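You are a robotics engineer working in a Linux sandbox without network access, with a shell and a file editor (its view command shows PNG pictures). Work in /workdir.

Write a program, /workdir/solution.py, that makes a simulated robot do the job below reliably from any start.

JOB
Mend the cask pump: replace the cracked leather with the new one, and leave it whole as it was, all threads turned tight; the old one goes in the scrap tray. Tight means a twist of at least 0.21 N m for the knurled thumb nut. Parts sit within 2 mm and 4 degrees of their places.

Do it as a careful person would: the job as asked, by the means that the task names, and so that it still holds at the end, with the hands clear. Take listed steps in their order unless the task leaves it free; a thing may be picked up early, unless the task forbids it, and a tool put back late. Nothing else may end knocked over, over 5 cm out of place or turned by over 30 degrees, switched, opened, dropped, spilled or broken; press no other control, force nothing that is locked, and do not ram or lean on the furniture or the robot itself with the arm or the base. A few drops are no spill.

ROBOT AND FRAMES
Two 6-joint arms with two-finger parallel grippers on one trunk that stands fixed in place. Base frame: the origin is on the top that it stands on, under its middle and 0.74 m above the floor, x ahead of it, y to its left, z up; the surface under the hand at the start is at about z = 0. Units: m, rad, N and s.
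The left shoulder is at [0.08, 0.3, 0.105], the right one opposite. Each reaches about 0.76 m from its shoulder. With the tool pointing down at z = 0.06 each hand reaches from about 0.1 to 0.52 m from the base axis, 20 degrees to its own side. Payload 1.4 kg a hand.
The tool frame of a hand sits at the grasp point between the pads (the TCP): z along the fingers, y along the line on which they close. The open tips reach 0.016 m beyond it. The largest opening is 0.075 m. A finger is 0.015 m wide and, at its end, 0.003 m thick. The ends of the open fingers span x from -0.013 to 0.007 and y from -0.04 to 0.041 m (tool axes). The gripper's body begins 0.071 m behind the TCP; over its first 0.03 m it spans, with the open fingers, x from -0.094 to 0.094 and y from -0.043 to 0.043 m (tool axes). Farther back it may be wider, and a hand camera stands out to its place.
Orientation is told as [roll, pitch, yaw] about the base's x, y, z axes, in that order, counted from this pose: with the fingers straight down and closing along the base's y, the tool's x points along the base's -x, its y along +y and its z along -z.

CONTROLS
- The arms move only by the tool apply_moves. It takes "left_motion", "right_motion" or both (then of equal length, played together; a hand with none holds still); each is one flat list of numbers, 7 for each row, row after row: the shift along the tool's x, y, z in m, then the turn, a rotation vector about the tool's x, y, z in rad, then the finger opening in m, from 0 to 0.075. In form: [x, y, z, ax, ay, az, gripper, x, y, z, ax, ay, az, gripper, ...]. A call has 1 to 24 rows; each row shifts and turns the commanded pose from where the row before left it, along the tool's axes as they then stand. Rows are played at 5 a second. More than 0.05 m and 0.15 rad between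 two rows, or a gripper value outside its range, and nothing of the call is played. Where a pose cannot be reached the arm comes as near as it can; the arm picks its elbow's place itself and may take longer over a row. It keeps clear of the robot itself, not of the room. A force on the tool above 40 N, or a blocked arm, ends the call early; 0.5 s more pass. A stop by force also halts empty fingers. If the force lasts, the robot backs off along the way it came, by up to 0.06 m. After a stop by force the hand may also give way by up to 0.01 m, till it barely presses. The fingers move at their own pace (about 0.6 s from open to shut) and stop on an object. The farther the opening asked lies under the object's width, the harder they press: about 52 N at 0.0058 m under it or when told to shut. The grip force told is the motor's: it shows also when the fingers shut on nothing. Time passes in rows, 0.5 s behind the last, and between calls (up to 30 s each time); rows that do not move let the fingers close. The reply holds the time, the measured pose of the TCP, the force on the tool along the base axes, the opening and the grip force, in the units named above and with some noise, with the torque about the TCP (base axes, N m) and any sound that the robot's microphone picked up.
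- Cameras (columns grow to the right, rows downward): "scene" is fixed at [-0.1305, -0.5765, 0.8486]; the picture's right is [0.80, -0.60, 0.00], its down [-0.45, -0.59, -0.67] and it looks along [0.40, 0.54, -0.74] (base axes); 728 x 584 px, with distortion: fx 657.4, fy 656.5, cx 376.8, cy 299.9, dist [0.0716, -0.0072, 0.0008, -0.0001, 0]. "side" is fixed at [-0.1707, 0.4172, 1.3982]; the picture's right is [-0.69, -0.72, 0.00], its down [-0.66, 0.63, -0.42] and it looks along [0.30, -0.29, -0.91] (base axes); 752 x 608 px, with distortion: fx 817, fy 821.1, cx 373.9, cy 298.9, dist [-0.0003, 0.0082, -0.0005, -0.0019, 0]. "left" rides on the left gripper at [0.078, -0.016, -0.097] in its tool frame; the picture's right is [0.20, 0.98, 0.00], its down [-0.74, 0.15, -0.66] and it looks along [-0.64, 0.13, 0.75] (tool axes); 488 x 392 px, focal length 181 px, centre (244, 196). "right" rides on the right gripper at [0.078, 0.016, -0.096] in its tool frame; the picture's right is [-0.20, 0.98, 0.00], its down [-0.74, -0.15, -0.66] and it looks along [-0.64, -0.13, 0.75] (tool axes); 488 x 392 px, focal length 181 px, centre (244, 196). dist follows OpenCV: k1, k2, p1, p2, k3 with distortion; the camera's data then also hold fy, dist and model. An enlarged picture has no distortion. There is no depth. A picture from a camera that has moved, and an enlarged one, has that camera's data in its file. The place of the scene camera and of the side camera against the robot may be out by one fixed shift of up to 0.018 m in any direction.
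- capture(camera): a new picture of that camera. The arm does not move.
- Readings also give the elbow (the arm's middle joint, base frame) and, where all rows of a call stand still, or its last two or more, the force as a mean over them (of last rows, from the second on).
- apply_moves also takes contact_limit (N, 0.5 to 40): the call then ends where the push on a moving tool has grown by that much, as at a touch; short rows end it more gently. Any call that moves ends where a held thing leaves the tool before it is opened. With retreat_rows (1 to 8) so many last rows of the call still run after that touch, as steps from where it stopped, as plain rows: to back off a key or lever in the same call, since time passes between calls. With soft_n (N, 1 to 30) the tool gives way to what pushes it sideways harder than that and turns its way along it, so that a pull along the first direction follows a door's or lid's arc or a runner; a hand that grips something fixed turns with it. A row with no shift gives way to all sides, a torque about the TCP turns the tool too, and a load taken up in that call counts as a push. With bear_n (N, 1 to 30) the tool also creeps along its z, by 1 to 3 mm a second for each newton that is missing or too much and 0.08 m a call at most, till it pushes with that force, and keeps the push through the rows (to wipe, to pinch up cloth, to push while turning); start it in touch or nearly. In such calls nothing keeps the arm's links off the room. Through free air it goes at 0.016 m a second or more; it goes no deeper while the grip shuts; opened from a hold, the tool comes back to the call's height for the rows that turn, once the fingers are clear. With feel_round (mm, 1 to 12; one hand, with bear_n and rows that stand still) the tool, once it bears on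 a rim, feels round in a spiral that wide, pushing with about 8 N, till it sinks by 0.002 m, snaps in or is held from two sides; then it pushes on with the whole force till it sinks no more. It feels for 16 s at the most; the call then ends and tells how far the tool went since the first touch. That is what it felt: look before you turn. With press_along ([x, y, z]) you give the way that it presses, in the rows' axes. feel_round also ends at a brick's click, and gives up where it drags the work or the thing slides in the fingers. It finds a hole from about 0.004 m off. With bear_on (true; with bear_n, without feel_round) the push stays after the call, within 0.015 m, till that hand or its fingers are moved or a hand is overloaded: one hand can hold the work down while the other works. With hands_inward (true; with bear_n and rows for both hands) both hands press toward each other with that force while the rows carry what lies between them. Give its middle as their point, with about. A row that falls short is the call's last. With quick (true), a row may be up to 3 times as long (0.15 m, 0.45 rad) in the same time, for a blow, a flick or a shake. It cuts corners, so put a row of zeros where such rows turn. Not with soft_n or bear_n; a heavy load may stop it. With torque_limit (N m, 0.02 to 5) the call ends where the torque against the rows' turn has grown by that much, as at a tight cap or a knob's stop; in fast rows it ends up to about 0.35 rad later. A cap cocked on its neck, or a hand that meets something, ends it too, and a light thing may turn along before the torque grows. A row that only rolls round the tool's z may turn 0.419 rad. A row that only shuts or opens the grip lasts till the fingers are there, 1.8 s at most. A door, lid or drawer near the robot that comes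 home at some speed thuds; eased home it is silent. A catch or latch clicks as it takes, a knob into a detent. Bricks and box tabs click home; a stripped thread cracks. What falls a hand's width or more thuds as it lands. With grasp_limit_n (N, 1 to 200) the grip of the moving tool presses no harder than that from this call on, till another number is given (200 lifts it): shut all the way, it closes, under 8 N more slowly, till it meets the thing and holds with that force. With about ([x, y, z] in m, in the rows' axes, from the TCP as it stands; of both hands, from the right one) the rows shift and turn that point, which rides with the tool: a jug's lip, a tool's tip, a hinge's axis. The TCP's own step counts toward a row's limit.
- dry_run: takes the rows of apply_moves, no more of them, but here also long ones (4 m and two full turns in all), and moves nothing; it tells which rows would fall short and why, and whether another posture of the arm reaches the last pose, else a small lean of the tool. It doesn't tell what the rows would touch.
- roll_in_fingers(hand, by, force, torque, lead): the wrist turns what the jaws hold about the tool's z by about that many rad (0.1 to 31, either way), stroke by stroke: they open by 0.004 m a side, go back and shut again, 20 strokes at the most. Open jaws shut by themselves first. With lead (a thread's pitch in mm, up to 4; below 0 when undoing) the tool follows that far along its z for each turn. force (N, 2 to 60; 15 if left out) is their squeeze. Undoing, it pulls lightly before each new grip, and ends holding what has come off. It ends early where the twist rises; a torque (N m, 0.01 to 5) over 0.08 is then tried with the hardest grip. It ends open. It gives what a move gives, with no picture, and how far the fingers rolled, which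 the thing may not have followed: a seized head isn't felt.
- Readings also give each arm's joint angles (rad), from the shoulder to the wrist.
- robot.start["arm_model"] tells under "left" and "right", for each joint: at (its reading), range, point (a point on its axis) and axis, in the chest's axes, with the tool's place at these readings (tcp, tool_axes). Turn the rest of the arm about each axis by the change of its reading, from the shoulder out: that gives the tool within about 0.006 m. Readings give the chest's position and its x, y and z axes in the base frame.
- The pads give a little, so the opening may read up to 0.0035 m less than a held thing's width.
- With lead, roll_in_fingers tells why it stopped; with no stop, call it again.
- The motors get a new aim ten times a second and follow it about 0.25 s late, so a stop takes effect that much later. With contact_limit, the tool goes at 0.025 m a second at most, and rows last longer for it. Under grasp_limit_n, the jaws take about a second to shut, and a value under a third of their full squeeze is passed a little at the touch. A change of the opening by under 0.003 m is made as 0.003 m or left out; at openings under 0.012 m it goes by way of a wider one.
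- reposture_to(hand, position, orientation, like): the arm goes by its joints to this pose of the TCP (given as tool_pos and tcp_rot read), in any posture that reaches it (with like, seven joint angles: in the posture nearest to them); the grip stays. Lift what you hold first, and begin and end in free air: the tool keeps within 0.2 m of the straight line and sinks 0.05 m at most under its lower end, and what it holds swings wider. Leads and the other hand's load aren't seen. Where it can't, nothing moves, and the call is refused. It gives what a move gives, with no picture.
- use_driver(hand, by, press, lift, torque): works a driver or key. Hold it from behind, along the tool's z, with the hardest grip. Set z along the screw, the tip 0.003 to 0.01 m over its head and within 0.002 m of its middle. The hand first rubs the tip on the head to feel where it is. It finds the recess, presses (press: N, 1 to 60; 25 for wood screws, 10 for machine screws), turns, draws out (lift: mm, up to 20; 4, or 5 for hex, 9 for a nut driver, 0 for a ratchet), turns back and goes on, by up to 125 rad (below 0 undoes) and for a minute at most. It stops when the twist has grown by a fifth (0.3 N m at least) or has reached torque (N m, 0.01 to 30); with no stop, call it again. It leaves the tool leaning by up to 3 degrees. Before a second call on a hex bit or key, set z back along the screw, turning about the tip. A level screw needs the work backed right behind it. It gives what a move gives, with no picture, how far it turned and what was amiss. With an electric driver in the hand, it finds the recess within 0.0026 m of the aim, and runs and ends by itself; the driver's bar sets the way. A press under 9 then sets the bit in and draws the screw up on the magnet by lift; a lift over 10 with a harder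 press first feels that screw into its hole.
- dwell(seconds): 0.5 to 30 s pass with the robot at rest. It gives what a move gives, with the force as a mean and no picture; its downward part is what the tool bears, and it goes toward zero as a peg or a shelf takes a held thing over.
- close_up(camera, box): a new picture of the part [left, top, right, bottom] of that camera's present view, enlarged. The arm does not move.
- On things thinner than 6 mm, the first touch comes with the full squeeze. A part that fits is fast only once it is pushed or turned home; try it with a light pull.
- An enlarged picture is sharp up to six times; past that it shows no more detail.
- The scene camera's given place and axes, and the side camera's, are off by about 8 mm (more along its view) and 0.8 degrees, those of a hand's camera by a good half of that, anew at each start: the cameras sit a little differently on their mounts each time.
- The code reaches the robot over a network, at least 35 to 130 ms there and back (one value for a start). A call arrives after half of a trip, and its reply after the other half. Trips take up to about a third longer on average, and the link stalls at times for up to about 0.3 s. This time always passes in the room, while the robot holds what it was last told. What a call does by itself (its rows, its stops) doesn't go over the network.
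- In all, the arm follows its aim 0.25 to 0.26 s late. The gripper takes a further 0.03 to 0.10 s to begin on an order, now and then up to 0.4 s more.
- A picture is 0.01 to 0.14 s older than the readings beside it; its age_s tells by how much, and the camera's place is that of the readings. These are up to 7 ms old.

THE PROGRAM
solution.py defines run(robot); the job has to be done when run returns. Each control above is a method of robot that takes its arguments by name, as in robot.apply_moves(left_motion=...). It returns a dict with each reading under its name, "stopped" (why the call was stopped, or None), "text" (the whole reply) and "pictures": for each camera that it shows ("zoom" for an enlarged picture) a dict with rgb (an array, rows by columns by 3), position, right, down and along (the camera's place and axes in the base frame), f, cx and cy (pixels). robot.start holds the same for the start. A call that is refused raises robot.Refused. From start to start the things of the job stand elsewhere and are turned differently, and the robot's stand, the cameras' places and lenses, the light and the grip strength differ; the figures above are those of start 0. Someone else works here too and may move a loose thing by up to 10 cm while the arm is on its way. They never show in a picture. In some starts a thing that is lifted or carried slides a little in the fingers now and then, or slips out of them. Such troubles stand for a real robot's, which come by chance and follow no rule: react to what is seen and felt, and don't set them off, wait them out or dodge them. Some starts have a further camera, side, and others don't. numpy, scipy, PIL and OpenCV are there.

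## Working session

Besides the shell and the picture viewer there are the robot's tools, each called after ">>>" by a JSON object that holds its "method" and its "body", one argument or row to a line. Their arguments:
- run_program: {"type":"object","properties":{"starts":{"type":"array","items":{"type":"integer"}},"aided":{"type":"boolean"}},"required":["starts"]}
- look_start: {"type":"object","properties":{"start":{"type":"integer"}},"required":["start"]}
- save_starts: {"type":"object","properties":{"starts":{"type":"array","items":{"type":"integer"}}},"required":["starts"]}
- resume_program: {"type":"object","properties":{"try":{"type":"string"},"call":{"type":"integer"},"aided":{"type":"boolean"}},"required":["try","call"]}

Start 0 reads:
t: 0.0
left_tool_pos: [0.397, 0.293, 0.1124]
left_tcp_rot: [-0.016, 0.012, 0.007]
left_wrist_force: [0.4, 0.1, 0.1]
left_torque: [-0.03, 0.0, -0.01]
left_grip_width: 0.075
left_finger_force: 0.0
left_joint angles: [0.01, 0.438, 0.0, 1.342, 1.375, 1.555, 0.017]
left_elbow: [0.1919, 0.299, 0.344]
right_tool_pos: [0.3982, -0.2929, 0.1212]
right_tcp_rot: [0.016, 0.017, -0.003]
right_wrist_force: [0.2, 0.6, -0.1]
right_torque: [0.0, 0.02, 0.01]
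right_grip_width: 0.075
right_finger_force: 0.1
right_joint angles: [0.01, 0.452, 0.0, 1.288, 1.419, 1.555, 0.014]
right_elbow: [0.1951, -0.2979, 0.3431]
chest position: [-0.0, -0.0003, 0.105]
chest axes: [[1.0, 0.0, 0.0], [0.0, 1.0, 0.0], [0.0, 0.0, 1.0]]
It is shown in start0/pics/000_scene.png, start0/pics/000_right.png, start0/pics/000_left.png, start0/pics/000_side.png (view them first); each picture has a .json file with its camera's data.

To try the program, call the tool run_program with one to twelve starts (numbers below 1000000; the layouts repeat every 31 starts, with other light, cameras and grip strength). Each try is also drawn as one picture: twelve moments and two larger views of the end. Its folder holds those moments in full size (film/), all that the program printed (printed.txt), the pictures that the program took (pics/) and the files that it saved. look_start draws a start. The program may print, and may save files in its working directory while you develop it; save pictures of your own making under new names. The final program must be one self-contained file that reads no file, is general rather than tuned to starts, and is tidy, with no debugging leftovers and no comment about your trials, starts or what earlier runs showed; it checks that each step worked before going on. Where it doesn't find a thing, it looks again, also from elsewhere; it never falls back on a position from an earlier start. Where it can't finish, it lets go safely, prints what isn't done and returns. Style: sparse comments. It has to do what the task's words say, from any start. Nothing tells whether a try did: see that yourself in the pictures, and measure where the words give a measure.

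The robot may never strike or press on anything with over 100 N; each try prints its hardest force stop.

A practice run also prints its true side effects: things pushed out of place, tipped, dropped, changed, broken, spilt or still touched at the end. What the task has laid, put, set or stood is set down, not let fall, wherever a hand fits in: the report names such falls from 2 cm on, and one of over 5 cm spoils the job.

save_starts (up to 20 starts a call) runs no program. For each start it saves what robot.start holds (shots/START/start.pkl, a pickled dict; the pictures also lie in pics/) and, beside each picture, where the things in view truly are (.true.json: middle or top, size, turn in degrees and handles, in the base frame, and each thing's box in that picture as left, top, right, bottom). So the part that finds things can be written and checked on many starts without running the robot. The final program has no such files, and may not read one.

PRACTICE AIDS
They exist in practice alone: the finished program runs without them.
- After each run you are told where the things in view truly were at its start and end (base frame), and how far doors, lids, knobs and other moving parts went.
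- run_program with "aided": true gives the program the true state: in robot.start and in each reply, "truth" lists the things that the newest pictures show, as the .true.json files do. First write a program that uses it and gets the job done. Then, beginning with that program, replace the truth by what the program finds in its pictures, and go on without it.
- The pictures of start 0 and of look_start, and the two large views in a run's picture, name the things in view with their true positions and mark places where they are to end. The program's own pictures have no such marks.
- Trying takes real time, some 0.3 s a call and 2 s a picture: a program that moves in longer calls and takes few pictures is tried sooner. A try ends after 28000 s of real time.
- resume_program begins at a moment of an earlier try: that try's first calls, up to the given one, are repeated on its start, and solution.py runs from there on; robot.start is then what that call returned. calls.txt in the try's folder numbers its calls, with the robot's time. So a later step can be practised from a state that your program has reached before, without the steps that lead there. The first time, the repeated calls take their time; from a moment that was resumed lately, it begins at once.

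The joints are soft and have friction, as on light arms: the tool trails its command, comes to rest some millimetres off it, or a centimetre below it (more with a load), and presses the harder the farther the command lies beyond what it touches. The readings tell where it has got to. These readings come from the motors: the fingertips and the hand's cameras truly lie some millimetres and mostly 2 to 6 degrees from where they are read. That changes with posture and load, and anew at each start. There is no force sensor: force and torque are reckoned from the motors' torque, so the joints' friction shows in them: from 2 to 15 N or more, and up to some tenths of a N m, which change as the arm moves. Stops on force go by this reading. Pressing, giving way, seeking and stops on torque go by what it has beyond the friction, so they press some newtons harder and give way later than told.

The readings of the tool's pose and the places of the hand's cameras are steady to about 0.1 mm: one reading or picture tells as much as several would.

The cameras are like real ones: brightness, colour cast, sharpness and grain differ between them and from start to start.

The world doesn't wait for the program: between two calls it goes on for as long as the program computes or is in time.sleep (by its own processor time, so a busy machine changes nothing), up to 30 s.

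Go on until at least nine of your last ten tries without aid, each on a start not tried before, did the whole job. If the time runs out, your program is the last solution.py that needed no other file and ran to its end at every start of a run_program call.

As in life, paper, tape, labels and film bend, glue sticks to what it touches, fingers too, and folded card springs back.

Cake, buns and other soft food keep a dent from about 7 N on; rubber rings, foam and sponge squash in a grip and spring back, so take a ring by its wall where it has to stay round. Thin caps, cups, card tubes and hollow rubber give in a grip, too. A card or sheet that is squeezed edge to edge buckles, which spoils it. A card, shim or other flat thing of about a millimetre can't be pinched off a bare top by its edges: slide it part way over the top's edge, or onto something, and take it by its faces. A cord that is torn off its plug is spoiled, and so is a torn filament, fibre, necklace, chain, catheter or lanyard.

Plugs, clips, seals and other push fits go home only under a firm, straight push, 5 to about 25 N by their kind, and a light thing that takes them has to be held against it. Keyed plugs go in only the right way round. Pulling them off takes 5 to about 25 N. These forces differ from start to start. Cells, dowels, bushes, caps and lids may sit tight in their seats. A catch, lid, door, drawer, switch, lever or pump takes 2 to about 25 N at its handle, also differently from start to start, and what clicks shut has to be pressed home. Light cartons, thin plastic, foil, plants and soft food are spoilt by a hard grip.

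```bash
cd /workdir; ls -laR . | head -60; cat start0/pics/*.json; nproc; free -g; python3 -c "import cv2, scipy, numpy; print(cv2.__version__, scipy.__version__, numpy.__version__)"
```

```text
.:
total 16
drwxr-xr-x  4 agent agent 4096 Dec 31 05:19 .
drwxr-xr-x 22 root  root  4096 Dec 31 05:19 ..
drwxr-xr-x  2 agent agent 4096 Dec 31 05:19 pics
drwxr-xr-x  3 agent agent 4096 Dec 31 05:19 start0

./pics:
total 8
drwxr-xr-x 2 agent agent 4096 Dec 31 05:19 .
drwxr-xr-x 4 agent agent 4096 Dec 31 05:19 ..

./start0:
total 12
drwxr-xr-x 3 agent agent 4096 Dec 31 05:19 .
drwxr-xr-x 4 agent agent 4096 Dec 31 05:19 ..
drwxr-xr-x 2 agent agent 4096 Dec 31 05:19 pics

./start0/pics:
total 1596
drwxr-xr-x 2 agent agent   4096 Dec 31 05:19 .
drwxr-xr-x 3 agent agent   4096 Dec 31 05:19 ..
-rw-r--r-- 1 agent agent    196 Jan  1  1970 000_left.json
-rw-r--r-- 1 agent agent 210151 Jan  1  1970 000_left.png
-rw-r--r-- 1 agent agent    199 Jan  1  1970 000_right.json
-rw-r--r-- 1 agent agent 183472 Jan  1  1970 000_right.png
-rw-r--r-- 1 agent agent    276 Jan  1  1970 000_scene.json
-rw-r--r-- 1 agent agent 623335 Jan  1  1970 000_scene.png
-rw-r--r-- 1 agent agent    279 Jan  1  1970 000_side.json
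-rw-r--r-- 1 agent agent 584209 Jan  1  1970 000_side.png
{"position": [0.32, 0.2771, 0.2109], "right": [-0.2106, 0.9774, -0.0124], "down": [0.7463, 0.169, 0.6439], "along": [0.6314, 0.1263, -0.7651], "f": 180.7, "cx": 244.0, "cy": 196.0, "age_s": 0.035}{"position": [0.3224, -0.2784, 0.2202], "right": [0.2063, 0.9784, 0.0117], "down": [0.7503, -0.1658, 0.6399], "along": [0.628, -0.1232, -0.7684], "f": 180.7, "cx": 244.0, "cy": 196.0, "age_s": 0.016}{"position": [-0.1305, -0.5765, 0.8486], "right": [0.7985, -0.602, 0.0], "down": [-0.4463, -0.592, -0.6711], "along": [0.404, 0.5358, -0.7414], "f": 657.4, "cx": 376.8, "cy": 299.9, "fy": 656.5, "dist": [0.0716, -0.0072, 0.0008, -0.0001, 0], "model": "radial", "age_s": 0.048}{"position": [-0.1707, 0.4172, 1.3982], "right": [-0.6928, -0.7212, 0.0], "down": [-0.6552, 0.6294, -0.4178], "along": [0.3013, -0.2895, -0.9085], "f": 817.0, "cx": 373.9, "cy": 298.9, "fy": 821.1, "dist": [-0.0003, 0.0082, -0.0005, -0.0019, 0], "model": "radial", "age_s": 0.02}2
               total        used        free      shared  buff/cache   available
Mem:               3           0           3           0           0           3
Swap:              0           0           0
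4.12.0 1.16.1 2.3.5
```

View /workdir/start0/pics/000_scene.png

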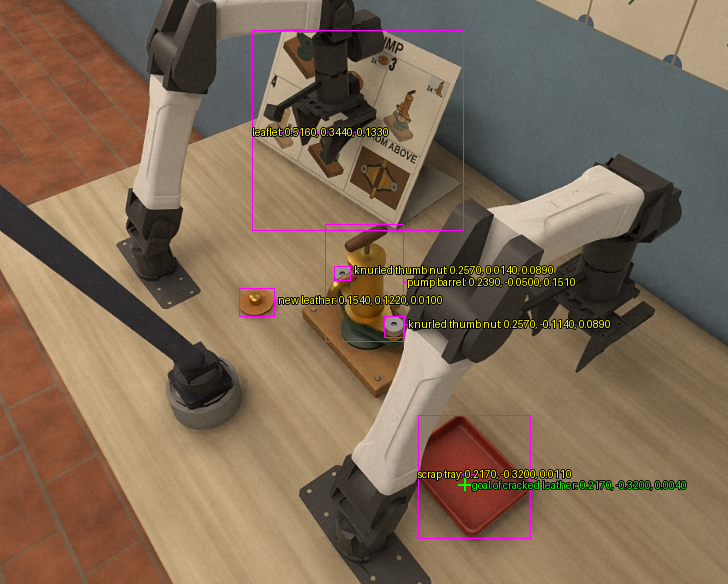

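View /workdir/start0/pics/000_right.png

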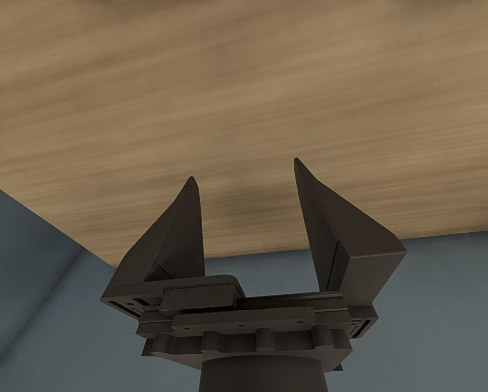

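View /workdir/start0/pics/000_left.png

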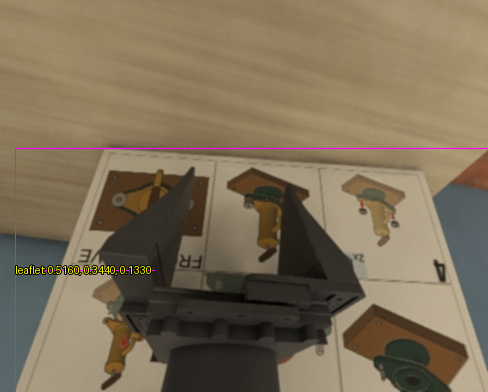

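View /workdir/start0/pics/000_side.png

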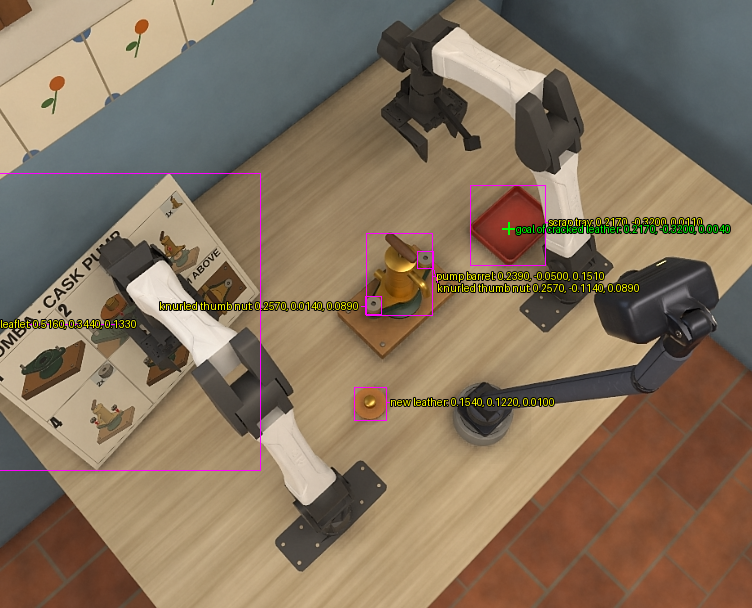

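>>> {"method": "save_starts", "body": {
  "starts": [0,1,2,3,4,5,6,7,8,9,10,11,12,13,14,15,16,17,18,19]
}}

```text
shots/0: start.pkl, pics/000_scene.true.json, pics/000_right.true.json, pics/000_left.true.json, pics/000_side.true.json
shots/1: start.pkl, pics/000_scene.true.json, pics/000_right.true.json, pics/000_left.true.json, pics/000_side.true.json
shots/2: start.pkl, pics/000_scene.true.json, pics/000_right.true.json, pics/000_left.true.json, pics/000_side.true.json
shots/3: start.pkl, pics/000_scene.true.json, pics/000_right.true.json, pics/000_left.true.json, pics/000_side.true.json
shots/4: start.pkl, pics/000_scene.true.json, pics/000_right.true.json, pics/000_left.true.json, pics/000_side.true.json
shots/5: start.pkl, pics/000_scene.true.json, pics/000_right.true.json, pics/000_left.true.json, pics/000_side.true.json
shots/6: start.pkl, pics/000_scene.true.json, pics/000_right.true.json, pics/000_left.true.json, pics/000_side.true.json
shots/7: start.pkl, pics/000_scene.true.json, pics/000_right.true.json, pics/000_left.true.json, pics/000_side.true.json
shots/8: start.pkl, pics/000_scene.true.json, pics/000_right.true.json, pics/000_left.true.json, pics/000_side.true.json
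shots/9: start.pkl, pics/000_scene.true.json, pics/000_right.true.json, pics/000_left.true.json, pics/000_side.true.json
shots/10: start.pkl, pics/000_scene.true.json, pics/000_right.true.json, pics/000_left.true.json, pics/000_side.true.json
shots/11: start.pkl, pics/000_scene.true.json, pics/000_right.true.json, pics/000_left.true.json, pics/000_side.true.json
shots/12: start.pkl, pics/000_scene.true.json, pics/000_right.true.json, pics/000_left.true.json, pics/000_side.true.json
shots/13: start.pkl, pics/000_scene.true.json, pics/000_right.true.json, pics/000_left.true.json, pics/000_side.true.json
shots/14: start.pkl, pics/000_scene.true.json, pics/000_right.true.json, pics/000_left.true.json, pics/000_side.true.json
shots/15: start.pkl, pics/000_scene.true.json, pics/000_right.true.json, pics/000_left.true.json, pics/000_side.true.json
shots/16: start.pkl, pics/000_scene.true.json, pics/000_right.true.json, pics/000_left.true.json, pics/000_side.true.json
shots/17: start.pkl, pics/000_scene.true.json, pics/000_right.true.json, pics/000_left.true.json, pics/000_side.true.json
shots/18: start.pkl, pics/000_scene.true.json, pics/000_right.true.json, pics/000_left.true.json, pics/000_side.true.json
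shots/19: start.pkl, pics/000_scene.true.json, pics/000_right.true.json, pics/000_left.true.json, pics/000_side.true.json
```

>>> {"method": "save_starts", "body": {
  "starts": [20,21,22,23,24,25,26,27,28,29,30]
}}

```text
shots/20: start.pkl, pics/000_scene.true.json, pics/000_right.true.json, pics/000_left.true.json, pics/000_side.true.json
shots/21: start.pkl, pics/000_scene.true.json, pics/000_right.true.json, pics/000_left.true.json, pics/000_side.true.json
shots/22: start.pkl, pics/000_scene.true.json, pics/000_right.true.json, pics/000_left.true.json, pics/000_side.true.json
shots/23: start.pkl, pics/000_scene.true.json, pics/000_right.true.json, pics/000_left.true.json, pics/000_side.true.json
shots/24: start.pkl, pics/000_scene.true.json, pics/000_right.true.json, pics/000_left.true.json, pics/000_side.true.json
shots/25: start.pkl, pics/000_scene.true.json, pics/000_right.true.json, pics/000_left.true.json, pics/000_side.true.json
shots/26: start.pkl, pics/000_scene.true.json, pics/000_right.true.json, pics/000_left.true.json, pics/000_side.true.json
shots/27: start.pkl, pics/000_scene.true.json, pics/000_right.true.json, pics/000_left.true.json, pics/000_side.true.json
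shots/28: start.pkl, pics/000_scene.true.json, pics/000_right.true.json, pics/000_left.true.json, pics/000_side.true.json
shots/29: start.pkl, pics/000_scene.true.json, pics/000_right.true.json, pics/000_left.true.json, pics/000_side.true.json
shots/30: start.pkl, pics/000_scene.true.json, pics/000_right.true.json, pics/000_left.true.json, pics/000_side.true.json
```

```bash
cd /workdir; ls -R shots/0; for f in shots/0/pics/*.true.json; do echo $f; cat $f; echo; done; python3 -c "
import pickle
d=pickle.load(open('shots/0/start.pkl','rb'))
for k,v in d.items():
    if k!='pictures': print(k, repr(v))
for k,v in d['pictures'].items(): print(k,{a:(b if a!='rgb' else b.shape) for a,b in v.items()})
"
```

```text
shots/0:
pics
start.pkl

shots/0/pics:
000_left.json
000_left.png
000_left.true.json
000_right.json
000_right.png
000_right.true.json
000_scene.json
000_scene.png
000_scene.true.json
000_side.json
000_side.png
000_side.true.json
shots/0/pics/000_left.true.json
{"time_s": 0.0, "things": [{"name": "new leather", "centre": [0.154, 0.122, 0.01], "size": [0.058, 0.058, 0.02], "yaw": -126.0, "tilt": 0, "foot_top_z": [0.0, 0.02]}, {"name": "pump barrel", "centre": [0.239, -0.05, 0.151], "size": [0.154, 0.105, 0.152], "yaw": -90.0, "tilt": 0, "foot_top_z": [0.075, 0.228]}, {"name": "knurled thumb nut", "centre": [0.257, 0.014, 0.089], "size": [0.028, 0.028, 0.017], "yaw": -90.0, "tilt": 0, "foot_top_z": [0.08, 0.097]}, {"name": "knurled thumb nut", "centre": [0.257, -0.114, 0.089], "size": [0.028, 0.028, 0.017], "yaw": -90.0, "tilt": 0, "foot_top_z": [0.08, 0.097]}, {"name": "scrap", "top": [0.217, -0.32, 0.004], "size": [0.132, 0.102], "yaw": -90.0}, {"name": "leaflet", "centre": [0.516, 0.344, 0.133], "size": [0.42, 0.193, 0.265], "yaw": -82.0, "tilt": 0, "foot_top_z":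 [0.0, 0.265], "box": [15, 148, 488, 392]}, {"name": "scrap tray", "centre": [0.217, -0.32, 0.011], "size": [0.14, 0.11, 0.022], "yaw": -90.0, "tilt": 0, "foot_top_z": [0.0, 0.022]}]}
shots/0/pics/000_right.true.json
{"time_s": 0.0, "things": [{"name": "new leather", "centre": [0.154, 0.122, 0.01], "size": [0.058, 0.058, 0.02], "yaw": -126.0, "tilt": 0, "foot_top_z": [0.0, 0.02]}, {"name": "pump barrel", "centre": [0.239, -0.05, 0.151], "size": [0.154, 0.105, 0.152], "yaw": -90.0, "tilt": 0, "foot_top_z": [0.075, 0.228]}, {"name": "knurled thumb nut", "centre": [0.257, 0.014, 0.089], "size": [0.028, 0.028, 0.017], "yaw": -90.0, "tilt": 0, "foot_top_z": [0.08, 0.097]}, {"name": "knurled thumb nut", "centre": [0.257, -0.114, 0.089], "size": [0.028, 0.028, 0.017], "yaw": -90.0, "tilt": 0, "foot_top_z": [0.08, 0.097]}, {"name": "scrap", "top": [0.217, -0.32, 0.004], "size": [0.132, 0.102], "yaw": -90.0}, {"name": "leaflet", "centre": [0.516, 0.344, 0.133], "size": [0.42, 0.193, 0.265], "yaw": -82.0, "tilt": 0, "foot_top_z": [0.0, 0.265]}, {"name": "scrap tray", "centre": [0.217, -0.32, 0.011], "size": [0.14, 0.11, 0.022], "yaw": -90.0, "tilt": 0, "foot_top_z": [0.0, 0.022]}]}
shots/0/pics/000_scene.true.json
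{"time_s": 0.0, "things": [{"name": "new leather", "centre": [0.154, 0.122, 0.01], "size": [0.058, 0.058, 0.02], "yaw": -126.0, "tilt": 0, "foot_top_z": [0.0, 0.02], "box": [239, 288, 274, 316]}, {"name": "pump barrel", "centre": [0.239, -0.05, 0.151], "size": [0.154, 0.105, 0.152], "yaw": -90.0, "tilt": 0, "foot_top_z": [0.075, 0.228], "box": [325, 224, 403, 341]}, {"name": "knurled thumb nut", "centre": [0.257, 0.014, 0.089], "size": [0.028, 0.028, 0.017], "yaw": -90.0, "tilt": 0, "foot_top_z": [0.08, 0.097], "box": [334, 266, 350, 280]}, {"name": "knurled thumb nut", "centre": [0.257, -0.114, 0.089], "size": [0.028, 0.028, 0.017], "yaw": -90.0, "tilt": 0, "foot_top_z": [0.08, 0.097], "box": [384, 316, 404, 337]}, {"name": "scrap", "top": [0.217, -0.32, 0.004], "size": [0.132, 0.102], "yaw": -90.0}, {"name": "leaflet", "centre": [0.516, 0.344, 0.133], "size": [0.42, 0.193, 0.265], "yaw": -82.0, "tilt": 0, "foot_top_z": [0.0, 0.265], "box": [252, 30, 463, 230]}, {"name": "scrap tray", "centre": [0.217, -0.32, 0.011], "size": [0.14, 0.11, 0.022], "yaw": -90.0, "tilt": 0, "foot_top_z": [0.0, 0.022], "box": [418, 415, 530, 538]}]}
shots/0/pics/000_side.true.json
{"time_s": 0.0, "things": [{"name": "new leather", "centre": [0.154, 0.122, 0.01], "size": [0.058, 0.058, 0.02], "yaw": -126.0, "tilt": 0, "foot_top_z": [0.0, 0.02], "box": [354, 387, 386, 420]}, {"name": "pump barrel", "centre": [0.239, -0.05, 0.151], "size": [0.154, 0.105, 0.152], "yaw": -90.0, "tilt": 0, "foot_top_z": [0.075, 0.228], "box": [366, 233, 432, 315]}, {"name": "knurled thumb nut", "centre": [0.257, 0.014, 0.089], "size": [0.028, 0.028, 0.017], "yaw": -90.0, "tilt": 0, "foot_top_z": [0.08, 0.097], "box": [365, 296, 381, 314]}, {"name": "knurled thumb nut", "centre": [0.257, -0.114, 0.089], "size": [0.028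, 0.028, 0.017], "yaw": -90.0, "tilt": 0, "foot_top_z": [0.08, 0.097], "box": [417, 251, 433, 268]}, {"name": "scrap", "top": [0.217, -0.32, 0.004], "size": [0.132, 0.102], "yaw": -90.0}, {"name": "leaflet", "centre": [0.516, 0.344, 0.133], "size": [0.42, 0.193, 0.265], "yaw": -82.0, "tilt": 0, "foot_top_z": [0.0, 0.265], "box": [-12, 173, 260, 470]}, {"name": "scrap tray", "centre": [0.217, -0.32, 0.011], "size": [0.14, 0.11, 0.022], "yaw": -90.0, "tilt": 0, "foot_top_z": [0.0, 0.022], "box": [470, 185, 545, 265]}]}
stopped None
text 't: 0.0\nleft_tool_pos: [0.397, 0.293, 0.1124]\nleft_tcp_rot: [-0.016, 0.012, 0.007]\nleft_wrist_force: [0.4, 0.1, 0.1]\nleft_torque: [-0.03, 0.0, -0.01]\nleft_grip_width: 0.075\nleft_finger_force: 0.0\nleft_joint angles: [0.01, 0.438, 0.0, 1.342, 1.375, 1.555, 0.017]\nleft_elbow: [0.1919, 0.299, 0.344]\nright_tool_pos: [0.3982, -0.2929, 0.1212]\nright_tcp_rot: [0.016, 0.017, -0.003]\nright_wrist_force: [0.2, 0.6, -0.1]\nright_torque: [0.0, 0.02, 0.01]\nright_grip_width: 0.075\nright_finger_force: 0.1\nright_joint angles: [0.01, 0.452, 0.0, 1.288, 1.419, 1.555, 0.014]\nright_elbow: [0.1951, -0.2979, 0.3431]\nchest position: [-0.0, -0.0003, 0.105]\nchest axes: [[1.0, 0.0, 0.0], [0.0, 1.0, 0.0], [0.0, 0.0, 1.0]]'
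t 0.0
left_tool_pos [0.397, 0.293, 0.1124]
left_tcp_rot [-0.016, 0.012, 0.007]
left_wrist_force [0.4, 0.1, 0.1]
left_torque [-0.03, 0.0, -0.01]
left_grip_width 0.075
left_finger_force 0.0
left_joint angles [0.01, 0.438, 0.0, 1.342, 1.375, 1.555, 0.017]
left_elbow [0.1919, 0.299, 0.344]
right_tool_pos [0.3982, -0.2929, 0.1212]
right_tcp_rot [0.016, 0.017, -0.003]
right_wrist_force [0.2, 0.6, -0.1]
right_torque [0.0, 0.02, 0.01]
right_grip_width 0.075
right_finger_force 0.1
right_joint angles [0.01, 0.452, 0.0, 1.288, 1.419, 1.555, 0.014]
right_elbow [0.1951, -0.2979, 0.3431]
chest position [-0.0, -0.0003, 0.105]
chest axes [[1.0, 0.0, 0.0], [0.0, 1.0, 0.0], [0.0, 0.0, 1.0]]
arm_model {'left': {'at': [0.0103, 0.43738, 0.0, 1.34163, 1.37462, 1.55456, 0.0178], 'range': [[-2.58309, 3.01942], [-1.53589, 2.05949], [0.0, 0.0], [0.03491, 3.05433], [-1.53589, 1.53589], [0.03491, 3.10669], [-2.05949, 2.05949]], 'point': [[0.06, 0.3, -0.0409], [0.08, 0.2998, 0.0], [0.08, 0.2998, 0.0], [0.1918, 0.2986, 0.2392], [0.4439, 0.296, 0.2473], [0.4825, 0.2956, 0.1728], [0.4426, 0.2955, 0.138]], 'axis': [[0.0, 0.0, -1.0], [0.0104, 0.9999, 0.0], [0.0, 0.0, 0.0], [0.0104, 0.9999, 0.0], [0.0104, 0.9999, 0.0], [0.9999, -0.0104, -0.012], [0.0122, 0.0161, 0.9998]], 'slides': [False, False, False, False, False, False, False], 'tcp': [0.397, 0.293, 0.0075], 'tool_axes': [[-0.9999, -0.0074, 0.0123], [-0.0076, 0.9998, -0.0161], [-0.0122, -0.0161, -0.9998]]}, 'right': {'at': [0.01134, 0.45134, 0.0, 1.2877, 1.41965, 1.55491, 0.01466], 'range': [[-2.58309, 3.01942], [-1.53589, 2.05949], [0.0, 0.0], [0.03491, 3.05433], [-1.53589, 1.53589], [0.03491, 3.10669], [-2.05949, 2.05949]], 'point': [[0.06, -0.3, -0.0409], [0.08, -0.2997, 0.0], [0.08, -0.2997, 0.0], [0.1951, -0.2985, 0.2376], [0.4467, -0.2956, 0.2557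], [0.4849, -0.2952, 0.181], [0.4448, -0.2951, 0.1464]], 'axis': [[0.0, 0.0, 1.0], [-0.0113, 0.9999, 0.0], [0.0, 0.0, 0.0], [-0.0113, 0.9999, 0.0], [-0.0113, 0.9999, 0.0], [-0.9998, -0.0113, 0.0172], [-0.0173, 0.0157, -0.9997]], 'slides': [False, False, False, False, False, False, False], 'tcp': [0.3986, -0.2929, 0.0162], 'tool_axes': [[-0.9998, 0.0034, 0.0174], [0.0037, 0.9999, 0.0156], [-0.0173, 0.0157, -0.9997]]}}
scene {'position': array([-0.1305, -0.5765,  0.8486]), 'right': array([ 0.7985, -0.602 ,  0.    ]), 'down': array([-0.4463, -0.592 , -0.6711]), 'along': array([ 0.404 ,  0.5358, -0.7414]), 'f': 657.4, 'cx': 376.8, 'cy': 299.9, 'fy': 656.5, 'dist': array([ 0.0716, -0.0072,  0.0008, -0.0001,  0.    ]), 'model': 'radial', 'age_s': 0.048, 'rgb': (584, 728, 3)}
right {'position': array([ 0.3224, -0.2784,  0.2202]), 'right': array([0.2063, 0.9784, 0.0117]), 'down': array([ 0.7503, -0.1658,  0.6399]), 'along': array([ 0.628 , -0.1232, -0.7684]), 'f': 180.7, 'cx': 244.0, 'cy': 196.0, 'age_s': 0.016, 'rgb': (392, 488, 3)}
left {'position': array([0.32  , 0.2771, 0.2109]), 'right': array([-0.2106,  0.9774, -0.0124]), 'down': array([0.7463, 0.169 , 0.6439]), 'along': array([ 0.6314,  0.1263, -0.7651]), 'f': 180.7, 'cx': 244.0, 'cy': 196.0, 'age_s': 0.035, 'rgb': (392, 488, 3)}
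side {'position': array([-0.1707,  0.4172,  1.3982]), 'right': array([-0.6928, -0.7212,  0.    ]), 'down': array([-0.6552,  0.6294, -0.4178]), 'along': array([ 0.3013, -0.2895, -0.9085]), 'f': 817.0, 'cx': 373.9, 'cy': 298.9, 'fy': 821.1, 'dist': array([-0.0003,  0.0082, -0.0005, -0.0019,  0.    ]), 'model': 'radial', 'age_s': 0.02, 'rgb': (608, 752, 3)}
```

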